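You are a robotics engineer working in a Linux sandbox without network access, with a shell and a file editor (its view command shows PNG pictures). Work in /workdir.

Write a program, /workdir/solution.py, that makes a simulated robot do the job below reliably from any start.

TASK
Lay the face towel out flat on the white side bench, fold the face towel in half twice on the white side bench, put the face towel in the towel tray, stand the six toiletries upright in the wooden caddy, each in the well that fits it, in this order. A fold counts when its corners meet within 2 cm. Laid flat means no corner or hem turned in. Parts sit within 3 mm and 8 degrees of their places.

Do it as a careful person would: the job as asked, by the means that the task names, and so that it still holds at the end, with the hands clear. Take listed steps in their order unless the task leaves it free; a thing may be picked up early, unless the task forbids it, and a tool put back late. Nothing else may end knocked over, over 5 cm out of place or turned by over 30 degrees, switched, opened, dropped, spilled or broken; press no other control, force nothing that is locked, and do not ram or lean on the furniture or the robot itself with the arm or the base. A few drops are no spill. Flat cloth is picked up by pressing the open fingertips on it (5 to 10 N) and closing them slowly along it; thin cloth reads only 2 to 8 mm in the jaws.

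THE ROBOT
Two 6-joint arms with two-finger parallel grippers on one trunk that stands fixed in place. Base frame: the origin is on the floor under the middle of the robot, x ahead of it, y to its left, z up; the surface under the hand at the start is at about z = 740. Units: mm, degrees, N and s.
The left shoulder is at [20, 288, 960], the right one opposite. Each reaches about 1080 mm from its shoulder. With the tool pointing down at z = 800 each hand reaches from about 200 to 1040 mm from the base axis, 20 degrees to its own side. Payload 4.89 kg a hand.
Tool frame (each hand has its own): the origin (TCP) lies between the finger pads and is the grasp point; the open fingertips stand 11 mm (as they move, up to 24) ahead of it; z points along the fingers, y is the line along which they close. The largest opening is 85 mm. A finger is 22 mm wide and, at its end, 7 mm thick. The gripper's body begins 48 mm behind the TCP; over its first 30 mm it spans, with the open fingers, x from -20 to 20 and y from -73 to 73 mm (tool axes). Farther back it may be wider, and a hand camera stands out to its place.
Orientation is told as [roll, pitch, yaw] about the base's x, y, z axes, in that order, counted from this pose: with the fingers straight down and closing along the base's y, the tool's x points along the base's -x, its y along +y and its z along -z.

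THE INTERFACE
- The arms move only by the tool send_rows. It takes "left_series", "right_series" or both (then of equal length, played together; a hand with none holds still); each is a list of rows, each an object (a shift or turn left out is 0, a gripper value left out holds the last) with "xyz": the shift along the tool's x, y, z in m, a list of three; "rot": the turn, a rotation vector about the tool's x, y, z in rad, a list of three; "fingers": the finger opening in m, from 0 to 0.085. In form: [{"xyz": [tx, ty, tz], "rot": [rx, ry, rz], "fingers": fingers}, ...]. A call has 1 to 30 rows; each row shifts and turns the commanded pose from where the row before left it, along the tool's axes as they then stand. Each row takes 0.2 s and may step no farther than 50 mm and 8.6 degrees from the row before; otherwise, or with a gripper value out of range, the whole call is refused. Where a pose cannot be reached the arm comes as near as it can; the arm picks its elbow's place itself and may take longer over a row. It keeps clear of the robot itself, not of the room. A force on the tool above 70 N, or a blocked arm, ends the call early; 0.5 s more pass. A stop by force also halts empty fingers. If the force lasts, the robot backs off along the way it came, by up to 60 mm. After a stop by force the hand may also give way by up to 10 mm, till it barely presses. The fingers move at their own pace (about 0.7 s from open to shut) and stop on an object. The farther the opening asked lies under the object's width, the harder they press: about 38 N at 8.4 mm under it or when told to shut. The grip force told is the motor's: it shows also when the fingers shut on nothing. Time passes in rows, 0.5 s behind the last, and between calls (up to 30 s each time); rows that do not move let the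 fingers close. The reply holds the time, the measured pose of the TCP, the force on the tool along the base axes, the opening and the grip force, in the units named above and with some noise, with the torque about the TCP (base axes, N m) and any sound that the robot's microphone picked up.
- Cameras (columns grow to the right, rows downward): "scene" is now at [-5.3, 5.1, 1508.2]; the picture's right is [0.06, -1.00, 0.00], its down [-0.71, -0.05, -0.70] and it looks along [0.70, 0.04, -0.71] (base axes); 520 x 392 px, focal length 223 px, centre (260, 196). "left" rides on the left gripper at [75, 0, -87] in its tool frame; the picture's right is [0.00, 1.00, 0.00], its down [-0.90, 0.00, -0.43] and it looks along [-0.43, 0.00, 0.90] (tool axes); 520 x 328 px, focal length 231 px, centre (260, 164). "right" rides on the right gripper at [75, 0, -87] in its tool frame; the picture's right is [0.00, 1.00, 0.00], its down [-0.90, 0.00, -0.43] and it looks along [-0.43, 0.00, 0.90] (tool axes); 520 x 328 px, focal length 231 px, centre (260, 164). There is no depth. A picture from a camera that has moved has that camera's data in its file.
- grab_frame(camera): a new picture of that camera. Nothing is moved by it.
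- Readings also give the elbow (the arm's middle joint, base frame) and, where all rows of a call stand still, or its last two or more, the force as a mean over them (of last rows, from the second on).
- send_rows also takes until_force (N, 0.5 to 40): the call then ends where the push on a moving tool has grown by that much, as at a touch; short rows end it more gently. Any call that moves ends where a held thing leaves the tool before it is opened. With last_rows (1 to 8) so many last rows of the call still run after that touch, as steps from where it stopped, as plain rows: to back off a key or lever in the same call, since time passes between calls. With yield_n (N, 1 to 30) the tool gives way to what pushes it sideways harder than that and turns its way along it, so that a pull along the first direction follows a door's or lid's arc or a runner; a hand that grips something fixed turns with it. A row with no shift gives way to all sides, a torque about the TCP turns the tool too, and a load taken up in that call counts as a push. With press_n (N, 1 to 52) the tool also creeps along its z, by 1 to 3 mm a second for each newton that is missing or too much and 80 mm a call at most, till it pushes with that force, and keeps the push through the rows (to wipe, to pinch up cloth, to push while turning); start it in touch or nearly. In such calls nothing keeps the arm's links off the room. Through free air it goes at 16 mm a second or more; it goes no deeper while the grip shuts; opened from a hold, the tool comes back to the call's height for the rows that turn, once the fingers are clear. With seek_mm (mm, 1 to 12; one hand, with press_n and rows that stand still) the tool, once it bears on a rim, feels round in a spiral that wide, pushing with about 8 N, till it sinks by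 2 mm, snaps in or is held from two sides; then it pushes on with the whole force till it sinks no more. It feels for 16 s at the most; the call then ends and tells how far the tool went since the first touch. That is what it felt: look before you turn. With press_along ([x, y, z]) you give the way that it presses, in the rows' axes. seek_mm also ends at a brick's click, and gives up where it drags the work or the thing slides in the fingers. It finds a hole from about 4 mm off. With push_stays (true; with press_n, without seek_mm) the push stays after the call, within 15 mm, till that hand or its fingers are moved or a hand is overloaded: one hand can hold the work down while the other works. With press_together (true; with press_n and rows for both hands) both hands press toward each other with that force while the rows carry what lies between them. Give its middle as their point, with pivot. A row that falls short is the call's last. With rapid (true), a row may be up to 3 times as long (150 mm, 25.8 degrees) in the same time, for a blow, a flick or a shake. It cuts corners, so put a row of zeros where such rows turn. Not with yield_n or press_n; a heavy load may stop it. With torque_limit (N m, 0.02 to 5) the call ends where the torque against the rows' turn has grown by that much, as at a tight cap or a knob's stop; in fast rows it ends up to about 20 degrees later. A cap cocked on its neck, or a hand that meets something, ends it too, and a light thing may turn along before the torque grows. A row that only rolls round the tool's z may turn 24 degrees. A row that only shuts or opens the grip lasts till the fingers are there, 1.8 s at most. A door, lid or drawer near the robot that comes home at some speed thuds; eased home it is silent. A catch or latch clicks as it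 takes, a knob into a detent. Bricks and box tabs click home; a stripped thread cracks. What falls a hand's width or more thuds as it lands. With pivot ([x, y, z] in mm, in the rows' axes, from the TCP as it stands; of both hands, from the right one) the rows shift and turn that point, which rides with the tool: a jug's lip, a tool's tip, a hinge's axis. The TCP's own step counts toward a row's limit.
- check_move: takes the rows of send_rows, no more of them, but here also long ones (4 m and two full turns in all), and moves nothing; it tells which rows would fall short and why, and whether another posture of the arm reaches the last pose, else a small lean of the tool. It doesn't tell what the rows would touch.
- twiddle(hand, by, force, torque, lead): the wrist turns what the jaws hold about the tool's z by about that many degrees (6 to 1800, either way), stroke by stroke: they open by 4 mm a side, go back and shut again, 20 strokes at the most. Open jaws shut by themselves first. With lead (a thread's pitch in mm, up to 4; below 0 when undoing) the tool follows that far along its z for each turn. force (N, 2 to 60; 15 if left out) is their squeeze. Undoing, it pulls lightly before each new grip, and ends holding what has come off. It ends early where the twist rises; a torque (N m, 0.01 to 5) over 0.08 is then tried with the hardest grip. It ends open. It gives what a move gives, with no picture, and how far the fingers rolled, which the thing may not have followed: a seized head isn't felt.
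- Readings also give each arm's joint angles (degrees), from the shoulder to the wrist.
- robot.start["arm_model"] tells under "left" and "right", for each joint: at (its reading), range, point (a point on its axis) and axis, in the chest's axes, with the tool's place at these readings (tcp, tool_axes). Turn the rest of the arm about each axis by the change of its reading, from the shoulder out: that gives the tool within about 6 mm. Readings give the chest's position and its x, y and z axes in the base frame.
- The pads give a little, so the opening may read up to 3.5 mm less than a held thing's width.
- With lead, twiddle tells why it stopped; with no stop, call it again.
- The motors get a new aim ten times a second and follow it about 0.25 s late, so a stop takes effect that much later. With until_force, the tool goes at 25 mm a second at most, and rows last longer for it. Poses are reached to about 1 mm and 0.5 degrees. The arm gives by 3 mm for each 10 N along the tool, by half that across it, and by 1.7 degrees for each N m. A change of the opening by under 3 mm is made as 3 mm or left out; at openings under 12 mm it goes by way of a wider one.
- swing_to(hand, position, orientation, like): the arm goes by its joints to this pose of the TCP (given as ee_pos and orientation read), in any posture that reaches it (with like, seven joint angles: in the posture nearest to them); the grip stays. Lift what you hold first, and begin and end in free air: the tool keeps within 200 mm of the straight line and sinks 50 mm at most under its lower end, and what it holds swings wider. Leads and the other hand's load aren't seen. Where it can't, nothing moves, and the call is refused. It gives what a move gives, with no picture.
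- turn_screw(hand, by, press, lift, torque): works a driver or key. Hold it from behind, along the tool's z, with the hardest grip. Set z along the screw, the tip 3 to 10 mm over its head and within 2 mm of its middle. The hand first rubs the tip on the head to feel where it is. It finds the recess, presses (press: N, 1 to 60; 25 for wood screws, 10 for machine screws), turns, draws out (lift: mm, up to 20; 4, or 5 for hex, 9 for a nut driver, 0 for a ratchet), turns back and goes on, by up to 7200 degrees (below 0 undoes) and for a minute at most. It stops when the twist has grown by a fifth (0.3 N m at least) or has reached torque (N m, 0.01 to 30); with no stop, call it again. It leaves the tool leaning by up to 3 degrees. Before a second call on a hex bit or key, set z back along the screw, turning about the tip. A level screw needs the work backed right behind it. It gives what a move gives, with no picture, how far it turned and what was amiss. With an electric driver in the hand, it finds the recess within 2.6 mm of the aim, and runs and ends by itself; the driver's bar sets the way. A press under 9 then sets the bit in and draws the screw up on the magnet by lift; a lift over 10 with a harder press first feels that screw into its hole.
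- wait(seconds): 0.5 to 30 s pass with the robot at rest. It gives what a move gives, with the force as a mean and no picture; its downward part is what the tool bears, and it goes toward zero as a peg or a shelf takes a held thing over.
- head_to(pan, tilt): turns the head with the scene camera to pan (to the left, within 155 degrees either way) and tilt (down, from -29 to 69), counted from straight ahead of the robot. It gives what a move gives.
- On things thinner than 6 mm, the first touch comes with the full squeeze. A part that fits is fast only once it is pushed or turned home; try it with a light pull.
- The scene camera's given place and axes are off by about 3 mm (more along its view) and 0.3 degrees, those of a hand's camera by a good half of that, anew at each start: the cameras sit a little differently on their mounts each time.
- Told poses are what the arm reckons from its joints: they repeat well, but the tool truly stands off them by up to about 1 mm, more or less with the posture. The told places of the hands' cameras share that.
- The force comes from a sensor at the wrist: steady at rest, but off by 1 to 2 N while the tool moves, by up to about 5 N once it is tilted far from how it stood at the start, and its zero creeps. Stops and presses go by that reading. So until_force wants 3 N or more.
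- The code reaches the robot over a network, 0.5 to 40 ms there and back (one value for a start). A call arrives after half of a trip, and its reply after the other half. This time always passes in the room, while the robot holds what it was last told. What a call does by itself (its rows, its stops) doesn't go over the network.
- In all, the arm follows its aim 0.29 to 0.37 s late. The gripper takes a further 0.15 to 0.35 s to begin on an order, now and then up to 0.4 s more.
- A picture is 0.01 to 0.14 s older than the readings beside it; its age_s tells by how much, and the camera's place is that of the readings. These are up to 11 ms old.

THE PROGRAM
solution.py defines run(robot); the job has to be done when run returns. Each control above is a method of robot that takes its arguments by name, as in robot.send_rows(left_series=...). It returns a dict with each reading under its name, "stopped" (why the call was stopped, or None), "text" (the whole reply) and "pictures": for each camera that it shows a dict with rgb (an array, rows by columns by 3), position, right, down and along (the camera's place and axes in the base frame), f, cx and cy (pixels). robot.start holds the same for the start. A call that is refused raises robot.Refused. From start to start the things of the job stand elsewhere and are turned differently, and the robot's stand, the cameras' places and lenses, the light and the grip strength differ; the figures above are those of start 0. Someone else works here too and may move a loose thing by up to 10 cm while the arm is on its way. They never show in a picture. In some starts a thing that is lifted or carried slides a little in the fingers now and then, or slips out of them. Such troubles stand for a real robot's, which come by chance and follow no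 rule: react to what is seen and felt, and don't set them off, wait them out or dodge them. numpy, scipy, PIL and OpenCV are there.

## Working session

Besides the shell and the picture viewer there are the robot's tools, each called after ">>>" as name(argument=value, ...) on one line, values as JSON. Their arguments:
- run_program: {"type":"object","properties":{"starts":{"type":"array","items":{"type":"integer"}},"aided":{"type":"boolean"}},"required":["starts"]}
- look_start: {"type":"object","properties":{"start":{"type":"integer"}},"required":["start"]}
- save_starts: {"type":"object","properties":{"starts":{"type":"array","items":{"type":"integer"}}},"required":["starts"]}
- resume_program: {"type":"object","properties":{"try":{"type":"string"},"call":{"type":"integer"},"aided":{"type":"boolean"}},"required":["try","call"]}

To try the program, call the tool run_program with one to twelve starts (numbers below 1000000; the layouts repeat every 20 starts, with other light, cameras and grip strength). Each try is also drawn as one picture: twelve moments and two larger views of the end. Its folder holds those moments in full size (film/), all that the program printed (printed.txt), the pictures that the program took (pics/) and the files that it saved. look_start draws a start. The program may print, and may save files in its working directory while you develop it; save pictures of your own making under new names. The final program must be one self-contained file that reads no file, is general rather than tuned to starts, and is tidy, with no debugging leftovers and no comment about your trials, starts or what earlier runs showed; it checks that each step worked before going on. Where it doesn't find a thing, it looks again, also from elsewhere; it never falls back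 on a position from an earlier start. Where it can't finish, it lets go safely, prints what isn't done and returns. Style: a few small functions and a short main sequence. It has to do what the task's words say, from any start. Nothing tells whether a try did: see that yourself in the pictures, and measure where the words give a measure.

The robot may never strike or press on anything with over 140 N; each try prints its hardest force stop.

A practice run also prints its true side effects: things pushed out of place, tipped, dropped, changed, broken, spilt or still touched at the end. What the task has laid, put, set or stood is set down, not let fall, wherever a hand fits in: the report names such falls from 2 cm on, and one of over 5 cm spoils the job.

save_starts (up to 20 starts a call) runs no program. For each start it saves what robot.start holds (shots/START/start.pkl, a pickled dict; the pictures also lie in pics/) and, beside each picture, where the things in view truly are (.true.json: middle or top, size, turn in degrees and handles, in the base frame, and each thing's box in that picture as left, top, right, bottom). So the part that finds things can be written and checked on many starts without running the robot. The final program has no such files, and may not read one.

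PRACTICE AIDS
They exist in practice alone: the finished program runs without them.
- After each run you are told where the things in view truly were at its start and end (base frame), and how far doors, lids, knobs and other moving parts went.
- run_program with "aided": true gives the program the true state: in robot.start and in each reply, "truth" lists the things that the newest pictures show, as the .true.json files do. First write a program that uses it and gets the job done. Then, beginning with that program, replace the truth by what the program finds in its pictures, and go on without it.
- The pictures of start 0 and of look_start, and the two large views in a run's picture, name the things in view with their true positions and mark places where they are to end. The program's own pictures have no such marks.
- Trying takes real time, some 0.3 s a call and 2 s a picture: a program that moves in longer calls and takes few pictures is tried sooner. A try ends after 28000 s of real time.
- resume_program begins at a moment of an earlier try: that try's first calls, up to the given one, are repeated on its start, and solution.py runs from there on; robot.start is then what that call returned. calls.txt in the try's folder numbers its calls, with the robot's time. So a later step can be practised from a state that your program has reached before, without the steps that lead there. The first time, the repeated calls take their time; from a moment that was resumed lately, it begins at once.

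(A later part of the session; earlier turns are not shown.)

```bash
cd /workdir; cat src/s0_head.py src/s1_robot.py
```

```text
"""Lays the face towel flat, folds it twice, puts it in the tray, then fills the caddy.

Lengths are in mm, angles in degrees, places in the robot's base frame.
A pose is [x, y, z, roll, pitch, yaw].
"""
import copy
import functools
import itertools
from collections import namedtuple

import cv2
import numpy as np
from scipy.ndimage import gaussian_filter1d, maximum_filter1d
from scipy.spatial.transform import Rotation

TOP = 740.0
HANDS = ('left', 'right')
SIDE = {'left': 1, 'right': -1}
SHOULDER = {hand: np.array([60.0, 420 * SIDE[hand], 960]) for hand in HANDS}


class Stuck(Exception):
    """A step cannot be finished."""


# ---------------------------------------------------------------- geometry

def unit(v):
    return np.asarray(v, float) / np.linalg.norm(v)


def heading(v):
    return np.degrees(np.arctan2(v[1], v[0]))


def toward(angle):
    return np.array([np.cos(np.radians(angle)), np.sin(np.radians(angle))])


def wrap(angle, period=360):
    return (angle + period / 2) % period - period / 2


def gap(a, b):
    return np.linalg.norm(np.subtract(a[:2], b[:2]))


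def turn(pose):
    return Rotation.from_euler('xyz', pose[3:], degrees=True).as_matrix()


def tool_axes(pose):
    return turn(pose) * [-1, 1, -1]


def placed(points, pose):
    return np.asarray(points) @ turn(pose).T + pose[:3]


def upright(xy, z=TOP, yaw=0.0, pitch=0.0):
    return np.array([xy[0], xy[1], z, 0.0, pitch, yaw])


def shifted(pose, by=(0, 0), up=0.0):
    return pose + [by[0], by[1], up, 0, 0, 0]


def ring(radius, z, n=32):
    a = np.linspace(0, 2 * np.pi, n, endpoint=False)
    return np.c_[radius * np.cos(a), radius * np.sin(a), np.full(n, float(z))]


def oblong(length, width, z, corner=0.2):
    points = ring(corner, z, 16) @ turn(upright((0, 0), yaw=11.25)).T
    return points + np.sign(points) * [length / 2 - corner, width / 2 - corner, 0]


def lathe(*profile):
    return np.vstack([ring(radius, z) for radius, z in profile])


def block(length, width, height, corner=0.2, bevel=0.0):
    return np.vstack([oblong(length - 2 * inset, width - 2 * inset, z, corner - inset)
                      for inset, z in ((bevel, 0), (0, bevel), (0, height - bevel), (bevel, height))])


# ---------------------------------------------------------------- the robot

def tip_lead(width):
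    """How far the fingertips stand ahead of the TCP at this opening."""
    return np.sqrt(57.15 ** 2 - (width / 2 - 5) ** 2) - 32.6


def finger_sections(width):
    """A finger and its links in tool axes, as rows of (z, half width in x, inner y, outer y)."""
    tip, pad = tip_lead(width), width / 2
    return np.array([(tip, 11, pad, pad + 7), (tip - 20, 11, pad, pad + 11),
                     (tip - 38, 14, pad, pad + 20), (tip - 52, 20, pad - 6, pad + 31),
                     (-48, 20, 0, max(60, pad + 31)), (-90, 30, 0, max(64, pad + 28))])


def section_points(sections, side):
    return np.array([(x, side * y, z) for z, half, inner, outer in sections
                     for x in (-half, 0, half) for y in (inner, (inner + outer) / 2, outer)])


def hand_points(width):
    """Points all over the gripper, its camera and the wrist, in tool axes."""
    sections = finger_sections(width)
    steps = np.linspace(0, len(sections) - 1, 16)
    fine = np.stack([np.interp(steps, range(len(sections)), c) for c in sections.T], 1)
    wrist = [ring(r, z, 12) for r, z in ((40, -80), (42, -130), (50, -200), (60, -290))]
    camera = [ring(r, z, 10) + [75, 0, 0] for r, z in ((15, -62), (28, -78), (28, -110))]
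    return np.vstack([section_points(fine, 1), section_points(fine, -1), *wrist, *camera])


def wrist_joint(hand, pose):
    """The heading of the arm's plane, and the place of the joint behind the wrist as seen from the shoulder."""
    along = tool_axes(pose)[:, 2]
    wrist = pose[:3] - 241.8 * along - SHOULDER[hand]
    swing = heading(wrist) + SIDE[hand] * np.degrees(np.arcsin(134 / max(gap(wrist, (0, 0)), 135)))
    return swing, wrist + 100 * unit(np.cross([*toward(swing + 90), 0], along))


def wrist_points(hand, pose):
    """Points on the underside of that joint's housing, in the base frame."""
    swing, joint = wrist_joint(hand, pose)
    points = [(x, y * SIDE[hand], -np.sqrt(60 ** 2 - x ** 2)) for x in range(-60, 61, 24) for y in range(-40, 191, 23)]
    return placed(points, np.r_[SHOULDER[hand] + joint, 0, 0, swing])


def reach_left(hand, pose):
    """How much farther the arm could stretch at this pose; below 0 it is out of reach."""
    swing, joint = wrist_joint(hand, pose)
    return -100.0 if abs(swing - pose[5]) > 165 else 810 - np.hypot(joint[:2] @ toward(swing), joint[2])


def leaned(pose, lean):
    """The pose with the tool's body leaning along a level vector, by its length in degrees."""
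    tilt = Rotation.from_rotvec(np.radians([-lean[1], lean[0], 0]))
    angles = (tilt * Rotation.from_matrix(turn(pose))).as_euler('xyz', degrees=True)
    return np.r_[pose[:3], angles[:2], pose[5] + wrap(angles[2] - pose[5])]


def within_reach(hand, pose, spare=5, lean=None):
    """The pose, leaning as far as is needed to reach it: toward the shoulder, or by a share of a given lean."""
    lean = 40 * unit(SHOULDER[hand][:2] - pose[:2]) if lean is None else lean
    options = (leaned(pose, share * lean) for share in np.linspace(0, 1, 30))
    return next((p for p in options if reach_left(hand, p) >= spare), leaned(pose, lean))


def tips_at(hand, xy, z, yaw, lean=(0, 0), width=0, extra=None):
    """The pose that has the middle between the fingertips at this place."""
    pose = within_reach(hand, leaned(upright(xy, z, yaw), lean), lean=extra)
    pose[:3] -= tool_axes(pose)[:, 2] * tip_lead(width)
    return pose


def rows_between(a, b, count):
    poses = np.linspace(a, b, count + 1)
    rows = []
    for p, q in zip(poses, poses[1:]):
        back = tool_axes(p).T
        rows.append({'xyz': (back @ (q[:3] - p[:3]) / 1000).tolist(),
                     'rot': Rotation.from_matrix(back @ tool_axes(q)).as_rotvec().tolist()})
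    return rows


class Rig:
    """The robot with its newest readings and what is known of the bench."""

    def __init__(self, robot):
        self.robot = robot
        self.now = robot.start
        self.bench = None
        self.things = {}
        self.lens_offset = {}

    def pose(self, hand):
        pose = np.r_[self.now[hand + '_ee_pos'], self.now[hand + '_orientation']].astype(float)
        joints = self.now[hand + '_joint angles']
        wound = SIDE[hand] * (joints[6] - joints[0])
        pose[5] = wound + wrap(pose[5] - wound)
        return pose

    def width(self, hand):
        return self.now[hand + '_gripper_width']

    def force(self, hand):
        return np.array(self.now[hand + '_force'], float)

    def send(self, series, **options):
        """Plays rows for one or both hands; tells why the robot stopped, if it did."""
        for first in range(0, len(next(iter(series.values()))), 30):
            self.now = self.robot.send_rows(
                **{hand + '_series': rows[first:first + 30] for hand, rows in series.items()}, **options)
            if self.now['stopped']:
                break
        return self.now['stopped']

    def move(self, ways, step=45, width=None, **options):
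        """Takes each hand through its list of poses; tells whether they all arrived."""
        paths = {hand: [self.pose(hand), *way] for hand, way in ways.items()}
        legs = np.array([np.diff(path, axis=0) for path in paths.values()])
        need = np.maximum(np.linalg.norm(legs[..., :3], axis=2) / step,
                          (np.linalg.norm(legs[..., 3:5], axis=2) + abs(legs[..., 5])) / 8.4)
        counts = np.maximum(np.ceil(need.max(0)), 1).astype(int)
        series = {hand: [row for a, b, n in zip(path, path[1:], counts) for row in rows_between(a, b, n)]
                  for hand, path in paths.items()}
        if width is not None:
            for rows in series.values():
                rows[0]['fingers'] = min(width, 85) / 1000
        stopped = self.send(series, **options)
        trace('move', stopped, {h: p[-1] for h, p in paths.items()}, {h: self.pose(h)[:3] - p[-1][:3] for h, p in paths.items()})  #dbg
        return not stopped and all(np.linalg.norm(self.pose(hand)[:3] - path[-1][:3]) < 8
                                   for hand, path in paths.items())

    def grip(self, hands, width):
        self.send({hand: [{'fingers': min(width, 85) / 1000}] for hand in hands})

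    def rest(self):
        self.now = self.robot.wait(seconds=0.5)

    def look(self, camera):
        reply = self.robot.grab_frame(camera=camera)
        self.truth = reply.get('truth')  #dbg
        picture = reply['pictures'][camera]
        offset = tool_axes(self.pose(camera)) @ self.lens_offset[camera] if camera in self.lens_offset else None
        view = View(picture, self.bench, offset)
        for hand in HANDS:
            view.hide_hand(self.pose(hand), self.width(hand))
        keep(self, camera, picture, offset)  #dbg
        return view
```

```bash
cd /workdir; cat src/s4_towel.py src/s5_fold.py
```

```text
# ---------------------------------------------------------------- seeing the towel

TOWEL = 315.0
SPACING = 2.0

# The outline from above and from the side, the four straight sides that fit it, and how far it strays from them.
Sight = namedtuple('Sight', 'loop aslant corners stray')


def outline(view, z=TOP + 5):
    """The towel's outline, anticlockwise in even steps, and whether all of it is in sight."""
    share = cv2.resize(view.towel(), None, fx=3, fy=3)
    patch = cv2.morphologyEx((share > 0.5).astype(np.uint8), cv2.MORPH_CLOSE, np.ones((9, 9)))
    contours = cv2.findContours(patch, cv2.RETR_EXTERNAL, cv2.CHAIN_APPROX_NONE)[0]
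    contour = max(contours, key=cv2.contourArea, default=None)
    if contour is None or cv2.contourArea(contour) < 5000:
        return None, False
    pixels = (gaussian_filter1d(contour[:, 0].astype(float), 2, axis=0, mode='wrap') - 1) / 3
    loop = view.ground(pixels, z)
    run = np.r_[0, np.cumsum(np.linalg.norm(np.diff(loop, axis=0), axis=1))]
    cut_off = sample(cv2.dilate(view.hidden, np.ones((5, 5))), (pixels + 0.02 * (pixels - view.middle))[None], 1) > 0
    return np.stack([np.interp(np.arange(0, run[-1], SPACING), run, c) for c in loop.T], 1), not cut_off.any()


def overlook(hand, spot, height):
    """A pose in reach from which the spot lies in the middle of the hand camera's free view."""
    for pitch in range(10, -31, -4):
        pose = upright(spot, height, 0, pitch)
        eye, ray = np.array([[75, 0, -87], [-0.22, 0, 1]]) @ tool_axes(pose).T
        pose[:2] -= (eye + ray * (TOP - height - eye[2]) / ray[2])[:2]
        if reach_left(hand, pose) > 5:
            break
    return pose


def see_towel(rig, near):
    """The towel's outline as the left hand sees it from above and the right hand from the side."""
    for height in (1090, 1090, 1130, 1170):
        left = overlook('left', near, height)
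        rig.move({'left': [left], 'right': [overlook('right', [near[0], left[1] - 320], height)]}, width=85)
        rig.rest()
        above = rig.look('left')
        loop, whole = outline(above)
        trace('towel', whole, truth(rig))  #dbg
        centred = whole and gap(loop.mean(0), near) < 55
        near = rig.bench[:2] if loop is None else loop.mean(0)
        if centred:
            break
    if loop is None:
        raise Stuck('the towel is not on the bench')
    beside = rig.look('right')
    update(rig, [above, beside], MODELS, forget=False)
    aslant = outline(beside)[0]
    return Sight(loop, loop if aslant is None else aslant, *four_corners(loop))


def bends(loop, arm):
    """How far the outline turns outward at each of its points, between chords of this length."""
    count = int(arm / SPACING)
    return wrap(heading((np.roll(loop, -count, 0) - loop).T) - heading((loop - np.roll(loop, count, 0)).T))


def tips(loop):
    """The indices of the outline's corners and tips."""
    bend = bends(loop, 10) + bends(loop, 24)
    return np.nonzero((bend == maximum_filter1d(bend, 21, mode='wrap')) & (bend > 85))[0]


def stretch_of(loop, first, last):
    return np.roll(loop, -first, 0)[:(last - first) % len(loop) + 1]


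def sag(edge):
    """How far a stretch of outline strays from its chord."""
    along = unit(edge[-1] - edge[0])
    return abs((edge - edge[0]) @ [-along[1], along[0]]).max()


def four_corners(loop):
    """The corners of the four straight sides that fit the outline, and how far the outline strays from them."""
    box = cv2.boxPoints(cv2.minAreaRect(loop.astype(np.float32)))
    marks = sorted(int(np.argmin(np.linalg.norm(loop - corner, axis=1))) for corner in box)
    lines = []
    for first, last in zip(marks, np.roll(marks, -1)):
        side = stretch_of(loop, first, last)
        if len(side) < 20:
            return box, np.inf
        lines.append(cv2.fitLine(side[6:-6].astype(np.float32), cv2.DIST_HUBER, 0, 0.01, 0.01)[:, 0])
    corners = np.array([a[2:] + a[:2] * np.linalg.solve(np.c_[a[:2], -b[:2]] + 1e-9, b[2:] - a[2:])[0]
                        for a, b in zip(np.roll(lines, 1, 0), lines)], np.float32)
    return corners.astype(float), max(abs(cv2.pointPolygonTest(corners, tuple(point), True)) for point in loop)


def sides(corners):
    return np.linalg.norm(np.roll(corners, -1, 0) - corners, axis=1)


def side_facing(corners, way):
    """The corners in anticlockwise order, beginning with the two ends of the side that faces this way."""
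    middles = (corners + np.roll(corners, -1, 0)) / 2
    return np.roll(corners, -int(np.argmax(middles @ way)), 0)


def shape_of(rig, sight):
    """Whether the towel lies neatly, as 'flat', 'strip', 'stack' or 'stowed' in the tray; else None."""
    lengths, half = sides(side_facing(sight.corners, [1, 0])), TOWEL / 2
    tray = rig.things['tray']
    inside = abs((sight.loop - tray[:2]) @ turn(tray)[:2, :2]).max(1) < MODELS['tray'].size[0] / 2 - 4
    trace('shape', lengths, sight.stray, inside.mean())  #dbg
    shapes = {'stowed': (half, half + 3)} if inside.any() else {
        'flat': (TOWEL, TOWEL), 'strip': (TOWEL + 6, half), 'stack': (half + 5, half + 4)}
    neat = sight.stray < 10 and inside.all() == inside.any()
    return next((shape for shape, size in shapes.items() if neat and abs(lengths - size * 2).max() < 12), None)


# ---------------------------------------------------------------- handling cloth

# point: on the cloth's edge; along: the way the edge runs toward the other hand; inward: into the cloth.
Edge = namedtuple('Edge', 'point along inward')
# depth: how far inside the edge the inner finger presses; tilt: the most that the tool leans to bring the outer
# finger down to the bench; least: what the jaws read with all these layers in them.
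Pinch = namedtuple('Pinch', 'layers opening depth force tilt least')
HEM = Pinch(1, 44, 32, 6, 3, 1.5)
DOUBLE = Pinch(2, 48, 38, 6, 20, 5)
STACK = Pinch(4, 72, 58, 10, 27, 12)
TOP_LAYER = Pinch(1, 38, 52, 6, 0, 1.5)


def firmer(pinch, misses):
    """The pinch with more cloth under it and more force, after it has missed."""
    more = min(misses, 2)
    return pinch._replace(opening=pinch.opening + 6 * more, depth=pinch.depth + 6 * more, force=pinch.force + 1.5 * more)


def crossing(corners, share, skew=0.0):
    """The edge at this share of the first side, and the distance from it to the opposite side."""
    point = corners[0] + share * (corners[1] - corners[0])
    across = corners[3] + (share + skew) * (corners[2] - corners[3]) - point
    inward = unit(across)
    return Edge(point, np.array([inward[1], -inward[0]]), inward), np.linalg.norm(across)


def pinch_pose(hand, edge, yaw, pinch, z=TOP + 3, width=None):
    """The pose with the inner fingertip on the cloth at z, tilted so that the outer one comes down to the bench."""
    width = width or pinch.opening
    tilt = min(np.arcsin(2.5 * pinch.layers / (width + 7)), np.radians(pinch.tilt))
    middle = edge.point + edge.inward * (pinch.depth - width / 2 * np.cos(tilt))
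    homeward = edge.along * np.sign(edge.along @ (SHOULDER[hand][:2] - middle))
    return tips_at(hand, middle, z - width / 2 * np.sin(tilt), yaw, -np.degrees(tilt) * edge.inward, width,
                   10 * homeward + 2.5 * edge.inward)


def cloth_yaws(rig, hand, edge, pinch, later=lambda yaw: []):
    """Both yaws of the tool that can pinch an edge, each with its room there and at later poses, as (room, yaw)."""
    points = hand_points(pinch.opening)
    return [(min(15, *(ease(rig, hand, pose, points) for pose in [pinch_pose(hand, edge, yaw, pinch), *later(yaw)]))
             - abs(yaw + 45) / 100, yaw) for yaw in wrap(heading(edge.along) + np.array([0, 180]))]


def cloth_yaw(rig, hand, edge, pinch):
    return max(cloth_yaws(rig, hand, edge, pinch))[1]


def holds(rig, hand, pinch):
    return pinch.least < rig.width(hand) < 30


def edge_shift(view, edge, layers):
    """How far inside its expected place the towel's edge is seen, or None."""
    across = np.arange(-30, 25, 0.5)
    spots = edge.point + across[:, None] * edge.inward + np.arange(-8, 9, 2)[:, None, None] * edge.along
    pixels = view.pixels(np.dstack([spots, np.full(spots.shape[:2], TOP + 5.5 * layers)]))
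    begins = np.argmax(sample(view.towel(), pixels) > 0.5, axis=1)
    clear = sample(view.hidden, pixels, 1)[np.arange(len(begins)), begins - 5] == 0
    found = across[begins[(begins > 5) & clear]]
    trace('edge', len(found), len(found) and np.median(found))  #dbg
    return np.median(found) if len(found) > 3 else None


def pinch_edge(rig, hand, edge, yaw, pinch, thickness):
    """Looks where the edge is, presses the fingertips on the cloth and closes them slowly along it."""
    if not travel(rig, hand, pinch_pose(hand, edge, yaw, pinch, TOP + 70), pinch.opening):
        return False
    rig.rest()
    shift = edge_shift(rig.look(hand), edge, pinch.layers)
    if shift is None:
        return False
    edge = edge._replace(point=edge.point + shift * edge.inward)
    widths = np.linspace(pinch.opening, 4 * pinch.layers, 9)
    poses = [pinch_pose(hand, edge, yaw, pinch, TOP + thickness, width) for width in widths]
    if not rig.move({hand: [shifted(poses[0], up=15), poses[0]]}, step=20):
        return False
    closing = [{**rows_between(a, b, 1)[0], 'fingers': width / 1000} for a, b, width in zip(poses, poses[1:], widths[1:])]
    rig.send({hand: [{}] * (3 + thickness // 2) + closing
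              + [{'fingers': 0, 'xyz': [0.001, 0, 0]}, {'xyz': [-0.001, 0, 0]}, {}]}, press_n=pinch.force)
    trace('pinched', hand, rig.width(hand), rig.pose(hand), rig.force(hand), rig.now['stopped'])  #dbg
    return holds(rig, hand, pinch)


def pinch_both(rig, edges, yaws, pinch, thickness):
    """Pinches the nearer edge, leans that hand out of the way, and pinches the other."""
    first, second = sorted(HANDS, key=lambda hand: edges[hand].point[0])
    rig.move({hand: [tips_at(hand, edges[hand].point + [0, 230 * SIDE[hand]], 910, yaws[hand])] for hand in HANDS})
    if not pinch_edge(rig, first, edges[first], yaws[first], pinch, thickness):
        return False
    if gap(edges[first].point, edges[second].point) < 260:
        away = unit(unit(edges[first].point - edges[second].point) + [0, 0.5 * SIDE[first]])
        rig.move({first: [leaned(shifted(rig.pose(first), 10 * away, 5), 25 * away)]})
    return pinch_edge(rig, second, edges[second], yaws[second], pinch, thickness)


def let_go(rig, hands, onward, opening=50):
    """Pins the cloth with the trailing finger and opens the leading one, so that the edge unrolls forward."""
    series = {}
    for hand in hands:
        widths = np.linspace(min(rig.width(hand), opening), opening, 6)
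        step = np.r_[onward, 0] @ tool_axes(rig.pose(hand)) * (widths[1] - widths[0]) / 2000
        series[hand] = [{}] * 3 + [{'fingers': width / 1000, 'xyz': step.tolist()} for width in widths[1:]] + [{}] * 2
    rig.send(series, press_n=3)
    rig.move({hand: [shifted(rig.pose(hand), up=up) for up in (25, 120)] for hand in hands}, step=25)


# ---------------------------------------------------------------- the tray

def see_tray(rig):
    for _ in range(2):
        rig.move({'left': [overlook('left', rig.things['tray'], 990)]}, width=85)
        rig.rest()
        pose = find(rig, [rig.look('left')], 'tray')
        if pose is not None:
            rig.things['tray'] = pose
            return pose
        survey(rig, ['tray'], forget=False)
    raise Stuck('the tray is not to be found')


def slide_tray(rig, goal):
    """Slides the tray along the bench by its near rim until it is seen at the goal."""
    def rim(pose, yaw):
        return tips_at('left', pose[:2] - 110.5 * toward(yaw), TOP + 12, yaw - 90)

    for _ in range(4):
        tray = see_tray(rig)
        yaw, twist = wrap(tray[5], 90), wrap(goal[5] - tray[5], 90)
        trace('tray', tray, goal)  #dbg
        if gap(tray, goal) < 8 and abs(twist) < 3:
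            return
        start = rim(tray, yaw)
        if travel(rig, 'left', shifted(start, up=25), 22) and rig.move({'left': [start]}, step=5, until_force=6):
            rig.grip(['left'], 0)
            if rig.width('left') > 1 and rig.move({'left': [rim(goal, yaw + twist)]}, step=15):
                rig.things['tray'] = goal
            rig.grip(['left'], 16)
        rig.move({'left': [shifted(rig.pose('left'), up=80)]})
    raise Stuck('the tray does not slide')


def tray_spot(rig, end):
    """A place for the tray at the bench's left end: at the back (1), out of the way, or at the front (-1)."""
    return upright(placed([end * (BENCH[0] / 2 - 125), BENCH[1] / 2 - 102, 0], rig.bench), yaw=rig.bench[5])


# ---------------------------------------------------------------- laying it flat

def free_place(rig):
    """The middle of the clearest place at the bench's front for the flat towel and the hands around it."""
    middles = np.linspace(-250, 300, 276)
    rooms = 30 - abs(middles) / 100
    for name, pose in rig.things.items():
        rim = placed(oblong(*MODELS[name].size[:2], 0, 1), pose)
        rim = (np.linspace(rim, np.roll(rim, 1, 0), 30).reshape(-1, 3) - rig.bench[:3]) @ turn(rig.bench)
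        aside = abs(rim[:, 1] - middles[:, None]) - TOWEL / 2 - (55 if name in TOILETRIES else 25)
        rooms = np.minimum(rooms, np.maximum(aside, rim[:, 0] + BENCH[0] / 2 - TOWEL - 60).min(1))
    for hand in HANDS:
        far = [placed([TOWEL - BENCH[0] / 2, middle + TOWEL / 2 * SIDE[hand], 0], rig.bench) for middle in middles]
        rooms = np.minimum(rooms, [reach_left(hand, upright(xy, TOP + 30)) + 10 for xy in far])
    trace('place', rooms.max(), middles[rooms.argmax()])  #dbg
    return placed([(TOWEL - BENCH[0]) / 2 + 12, middles[rooms.argmax()], 0], rig.bench)[:2]


def edge_at(loop, index, way):
    """The edge that leaves a tip of the outline forward (1) or backward (-1)."""
    along = unit(loop[(index + 20 * way) % len(loop)] - loop[(index + 2 * way) % len(loop)])
    return Edge(loop[(index + 7 * way) % len(loop)], along, way * np.array([-along[1], along[0]]))


def tip_pairs(loop, aslant):
    """Pairs of tips to lift the towel by, with their promise: low, sharp ones with a hem between rank first."""
    fine, coarse = bends(loop, 8), bends(loop, 24)
    worth = {}
    for k in tips(loop):
        parallax = np.linalg.norm(aslant - loop[k], axis=1).min()
        worth[k] = min(fine[k] / 55, 1) * min(coarse[k] / 85, 1) / (1 + (parallax / 20) ** 2)
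    for first, last in itertools.permutations(worth, 2):
        between, length = stretch_of(loop, first, last), gap(loop[first], loop[last])
        if len(between) <= len(loop) / 2 and length > 140:
            hem = np.exp(-(sag(between) / 25) ** 2 - ((length - TOWEL) / 40) ** 2)
            promise = (worth[first] + worth[last]) * (2 * hem + (1 if length < TOWEL + 20 else 0.5))
            promise -= between[:, 0].mean() / 1000
            yield promise, (edge_at(loop, first, 1), edge_at(loop, last, -1))


def straightening(edges, hand):
    """The turn of a hand that brings its edge in line with the other hand, and both across the bench."""
    chord = heading(edges['right'].point - edges['left'].point)
    return wrap(-90 - chord) + wrap(chord + 90 - 90 * SIDE[hand] - heading(edges[hand].along))


def between_hands(edges, yaws):
    """The room between the two grippers, cameras and all, while the towel hangs from them."""
    widths = [(hand_points(10) @ tool_axes(upright((0, 0), yaw=yaws[hand] + straightening(edges, hand)))[1]
               * -SIDE[hand]).max() for hand in HANDS]
    return gap(edges['left'].point, edges['right'].point) - 12 - sum(widths)


def plan_lift(rig, pair, place):
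    """Shares two edges between the hands and chooses their yaws, as (room, edges, yaws)."""
    options = []
    ends = {hand: place + [TOWEL / 2 - 28, (TOWEL / 2 - 15) * SIDE[hand]] for hand in HANDS}
    for edges in (dict(zip(HANDS, pair)), dict(zip(HANDS, pair[::-1]))):
        across = unit(edges['left'].point - edges['right'].point)[1]
        for choice in itertools.product(*(cloth_yaws(rig, hand, edges[hand], HEM, lambda yaw: [
                tips_at(hand, ends[hand], TOP + 10, yaw + straightening(edges, hand))]) for hand in HANDS)):
            rooms, yaws = [room for room, _ in choice], {hand: yaw for hand, (_, yaw) in zip(HANDS, choice)}
            room = min(*rooms, between_hands(edges, yaws))
            if across > -0.6:
                options.append((room + 5 * across + sum(rooms) / 100, room, edges, yaws))
    trace('pair', *max(options, key=lambda option: option[0])[1::2])  #dbg
    return max(options, key=lambda option: option[0])[1:]


def hang_out(rig, edges, yaws, place):
    """Lifts the towel, turns it to hang across the bench and pulls its top edge straight."""
    start = {hand: rig.pose(hand) for hand in HANDS}
    chord = start['left'][:2] - start['right'][:2]
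    middle, half = start['right'][:2] + chord / 2, np.linalg.norm(chord) / 2
    ways = {hand: [shifted(start[hand], up=60)] for hand in HANDS}
    for hand, share in itertools.product(HANDS, (0.25, 0.5, 0.75, 1)):
        spoke = toward(heading(chord) + share * wrap(90 - heading(chord)))
        xy = middle + share * (place - [60, 0] - middle) + SIDE[hand] * (half - 4) * spoke
        ways[hand].append(np.r_[xy, np.interp(share, (0, 0.5, 1), (830, 1040, 1095)), (1 - share) * start[hand][3:5],
                                yaws[hand] + share * straightening(edges, hand)])
    if rig.move(ways) and all(holds(rig, hand, HEM) for hand in HANDS):
        rig.rest()
        rig.move({hand: [shifted(ways[hand][-1], [0, (TOWEL / 2 - half + 4) * SIDE[hand]])] for hand in HANDS},
                 step=5, until_force=4)
        trace('stretched', gap(rig.pose('left'), rig.pose('right')), rig.force('left'), rig.force('right'), rig.width('left'), rig.width('right'))  #dbg


def draw_over_edge(rig, place):
    """Lowers the hanging towel in front of the bench and draws it up over the edge; if it slips, just lays it down."""
    front, end = rig.bench[0] - BENCH[0] / 2, place[0] + TOWEL / 2 - 28
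    half = gap(rig.pose('left'), rig.pose('right')) / 2 - 2
    path = [(front - 55, 1060), (front - 55, 790), (front + 145, 772), (end - 15, 770), (end, TOP + 10)]
    ways = {hand: [tips_at(hand, (x, place[1] + half * SIDE[hand]), z, rig.pose(hand)[5]) for x, z in path]
            for hand in HANDS}
    if not (all(holds(rig, hand, HEM) for hand in HANDS) and rig.move(ways)):
        rig.move({hand: way[-2:] for hand, way in ways.items()})


def spread(rig, sight, misses):
    """Hangs the towel out by two of its tips and lays it down again; tells whether it got hold of them."""
    if gap(rig.things['tray'], tray_spot(rig, 1)) > 15:
        slide_tray(rig, tray_spot(rig, 1))
    place = free_place(rig)
    plans = [(promise, *plan_lift(rig, pair, place)) for promise, pair in tip_pairs(sight.loop, sight.aslant)]
    plans = sorted((plan for plan in plans if plan[1] > -3), key=lambda plan: -plan[0] - min(plan[1] - 5, 0) / 5)
    if not plans:
        return False
    edges, yaws = plans[misses // 2 % len(plans)][2:]
    taken = pinch_both(rig, edges, yaws, firmer(HEM, misses % 2 * 2), 21)
    if taken:
        hang_out(rig, edges, yaws, place)
        draw_over_edge(rig, place)
    let_go(rig, HANDS, [1, 0])
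    return taken


def shake_out(rig, sight, misses):
    """Lifts the towel by a corner of its top layer, so that its folds fall open, and lays it along the front."""
    edge = edge_at(sight.loop, int(np.argmax(sight.loop @ toward(145 + 90 * (misses // 3)))), 1)
    pinch = firmer(TOP_LAYER, misses % 3)
    yaw = cloth_yaw(rig, 'left', edge, pinch)
    park(rig, 'right')
    taken = pinch_edge(rig, 'left', edge, yaw, pinch, 28)
    if taken:
        front = placed([100 - BENCH[0] / 2, 0, 0], rig.bench)[:2]
        way = [(edge.point, 900), (front, 1170), (front + [0, 40], 960), (front + [0, 230], TOP + 15)]
        rig.move({'left': [tips_at('left', xy, z, yaw) for xy, z in way]}, step=35)
    let_go(rig, ['left'], -edge.inward)
    return taken


def lay_flat(rig, sight, folded):
    """Spreads the towel until it is seen flat; it is shaken out first if it is folded, or if spreading does not help."""
    rounds = misses = 0
    for _ in range(24):
        taken = (shake_out if folded else spread)(rig, sight, misses)
        sight = see_towel(rig, sight.loop.mean(0))
        trace('stage', shape_of(rig, sight), 0)  #dbg
        if shape_of(rig, sight) == 'flat':
            return sight
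        rounds, misses = (rounds + 1, 0) if taken else (rounds, misses + 1)
        if taken if folded else rounds > 4 or misses > 3:
            folded, rounds, misses = not folded, 0, 0
    raise Stuck('the towel does not come to lie flat')


# ---------------------------------------------------------------- folding

# How far past the opposite edge a fold of one or two layers is laid, since it draws back when let go.
OVERSHOOT = {1: 12, 2: 8}


def fold_over(rig, crossings, yaws, pinch):
    """Carries pinched edges over in an arc, lays them by sight on the edges opposite and slips out."""
    def at(hand, run, height, lean):
        edge = crossings[hand][0]
        return tips_at(hand, edge.point + run * edge.inward, TOP + height, yaws[hand], lean * edge.inward)

    ends = {hand: length - pinch.depth + OVERSHOOT[pinch.layers] for hand, (_, length) in crossings.items()}
    arc = [(0.17, 45, 0), (0.33, 103, 10), (0.54, 123, 25), (0.75, 88, 38), (0.9, 45, 45)]
    rig.move({hand: [at(hand, share * ends[hand], *rest) for share, *rest in arc] for hand in ends}, step=30)
    rig.rest()
    for hand, (edge, length) in crossings.items():
        opposite = Edge(edge.point + length * edge.inward, edge.along, -edge.inward)
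        ends[hand] -= edge_shift(rig.look(hand), opposite, pinch.layers) or 0
    low = 11 + 9 * pinch.layers
    rig.move({hand: [at(hand, ends[hand], low, 45)] for hand in ends}, step=10)
    rig.look('scene'); trace('before', truth(rig), {h: at(h, ends[h], low, 45)[:3] + 24 * tool_axes(rig.pose(h))[:, 2] for h in ends}, [rig.width(h) for h in ends])  #dbg
    rig.grip(ends, 14 + 5 * pinch.layers)
    rig.move({hand: [at(hand, ends[hand] + pinch.depth + 15, low, 45)] for hand in ends}, step=8)
    rig.move({hand: [at(hand, ends[hand] + pinch.depth + 30, 140, 20)] for hand in ends})


def fold_toward_front(rig, corners, misses):
    """Lays the far hem on the near one, a little to the left, as that layer is the inner one in the next fold."""
    corners, pinch = side_facing(corners, [1, 0]), firmer(HEM, misses)
    crossings = {'left': crossing(corners, 0.95, 0.014), 'right': crossing(corners, 0.05, 0.014)}
    edges = {hand: edge for hand, (edge, _) in crossings.items()}
    yaws = {hand: cloth_yaw(rig, hand, edges[hand], pinch) for hand in HANDS}
    taken = pinch_both(rig, edges, yaws, pinch, 9)
    if taken:
        fold_over(rig, crossings, yaws, pinch)
    else:
        let_go(rig, HANDS, -edges['left'].inward)
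    return taken


def fold_toward_left(rig, corners, misses):
    """Lays the strip's right end on its left end."""
    (edge, length), pinch = crossing(side_facing(corners, [0, -1]), 0.48), firmer(DOUBLE, misses)
    yaw = cloth_yaw(rig, 'left', edge, pinch)
    park(rig, 'right')
    taken = pinch_edge(rig, 'left', edge, yaw, pinch, 15)
    if taken:
        fold_over(rig, {'left': (edge, length)}, {'left': yaw}, pinch)
    else:
        let_go(rig, ['left'], -edge.inward)
    return taken


def turn_round(rig, corners, misses):
    """Slides the folded towel round under the open fingertips, till its last crease faces the tray's front place."""
    yaw = heading(crossing(side_facing(corners, [0, -1]), 0.5)[0].inward) - 180
    start = tips_at('left', corners.mean(0), TOP + 24, wrap(yaw), width=85)
    park(rig, 'right')
    if not (travel(rig, 'left', shifted(start, up=36), 85) and rig.move({'left': [start]}, step=15)):
        return False
    rig.send({'left': [{}] * 7}, press_n=6 + 2 * misses)
    goal, z = tray_spot(rig, -1)[:2] - [0, 234], rig.pose('left')[2]
    turned = rig.move({'left': [upright(goal, z, -90), upright(goal, z, 90)]}, step=15, press_n=6 + 2 * misses)
    rig.move({'left': [shifted(rig.pose('left'), up=80)]})
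    return turned


def draw_into_tray(rig, corners, misses):
    """Sets the tray beside the folded towel and draws the towel in by the crease that holds all its layers."""
    (edge, length), pinch = crossing(side_facing(corners, [0, 1]), 0.5), firmer(STACK, misses)
    onward = -edge.inward
    park(rig, 'right')
    slide_tray(rig, tray_spot(rig, -1))
    yaw = cloth_yaw(rig, 'left', edge, pinch)
    taken = pinch_edge(rig, 'left', edge, yaw, pinch, 26)
    if taken:
        start = edge.point - (pinch.depth - 5) * onward
        end = rig.things['tray'][:2] + (length / 2 - pinch.depth + 12) * onward
        way = [(start + 10 * onward, 28), (start + 50 * onward, 55), (end - 70 * onward, 50), (end - 15 * onward, 38), (end, 20)]
        rig.move({'left': [tips_at('left', xy, TOP + z, yaw) for xy, z in way]}, step=15)
    let_go(rig, ['left'], onward, 60)
    return taken


def fold_and_stow(rig, sight):
    """Goes through the steps from the flat towel on, as long as it is seen to have the shape that it should."""
    shape = 'flat'
    for step, result in ((fold_toward_front, 'strip'), (fold_toward_left, 'stack'), (turn_round, 'stack'),
                         (draw_into_tray, 'stowed')):
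        for misses in range(3):
            taken = step(rig, sight.corners, misses)
            sight = see_towel(rig, sight.loop.mean(0))
            before, shape = shape, shape_of(rig, sight)
            trace('stage', shape, step.__name__, taken)  #dbg
            if taken or shape != before:
                break
        if not taken or shape != result:
            break
    return sight, taken and shape


def put_towel_away(rig):
    """Lays the towel flat, folds it and puts it in the tray; begins anew whenever a step has come out badly."""
    home = rig.things['tray']
    slide_tray(rig, tray_spot(rig, 1))
    sight = see_towel(rig, rig.bench[:2])
    for attempt in range(8):
        sight = lay_flat(rig, sight, attempt > 0 and shape_of(rig, sight) != 'flat')
        sight, shape = fold_and_stow(rig, sight)
        if shape == 'stowed':
            slide_tray(rig, home)
            sight = see_towel(rig, home[:2])
            trace('stage', shape_of(rig, sight), 'home')  #dbg
            if shape_of(rig, sight) == 'stowed':
                return
    raise Stuck('the towel is not folded in the tray')
```

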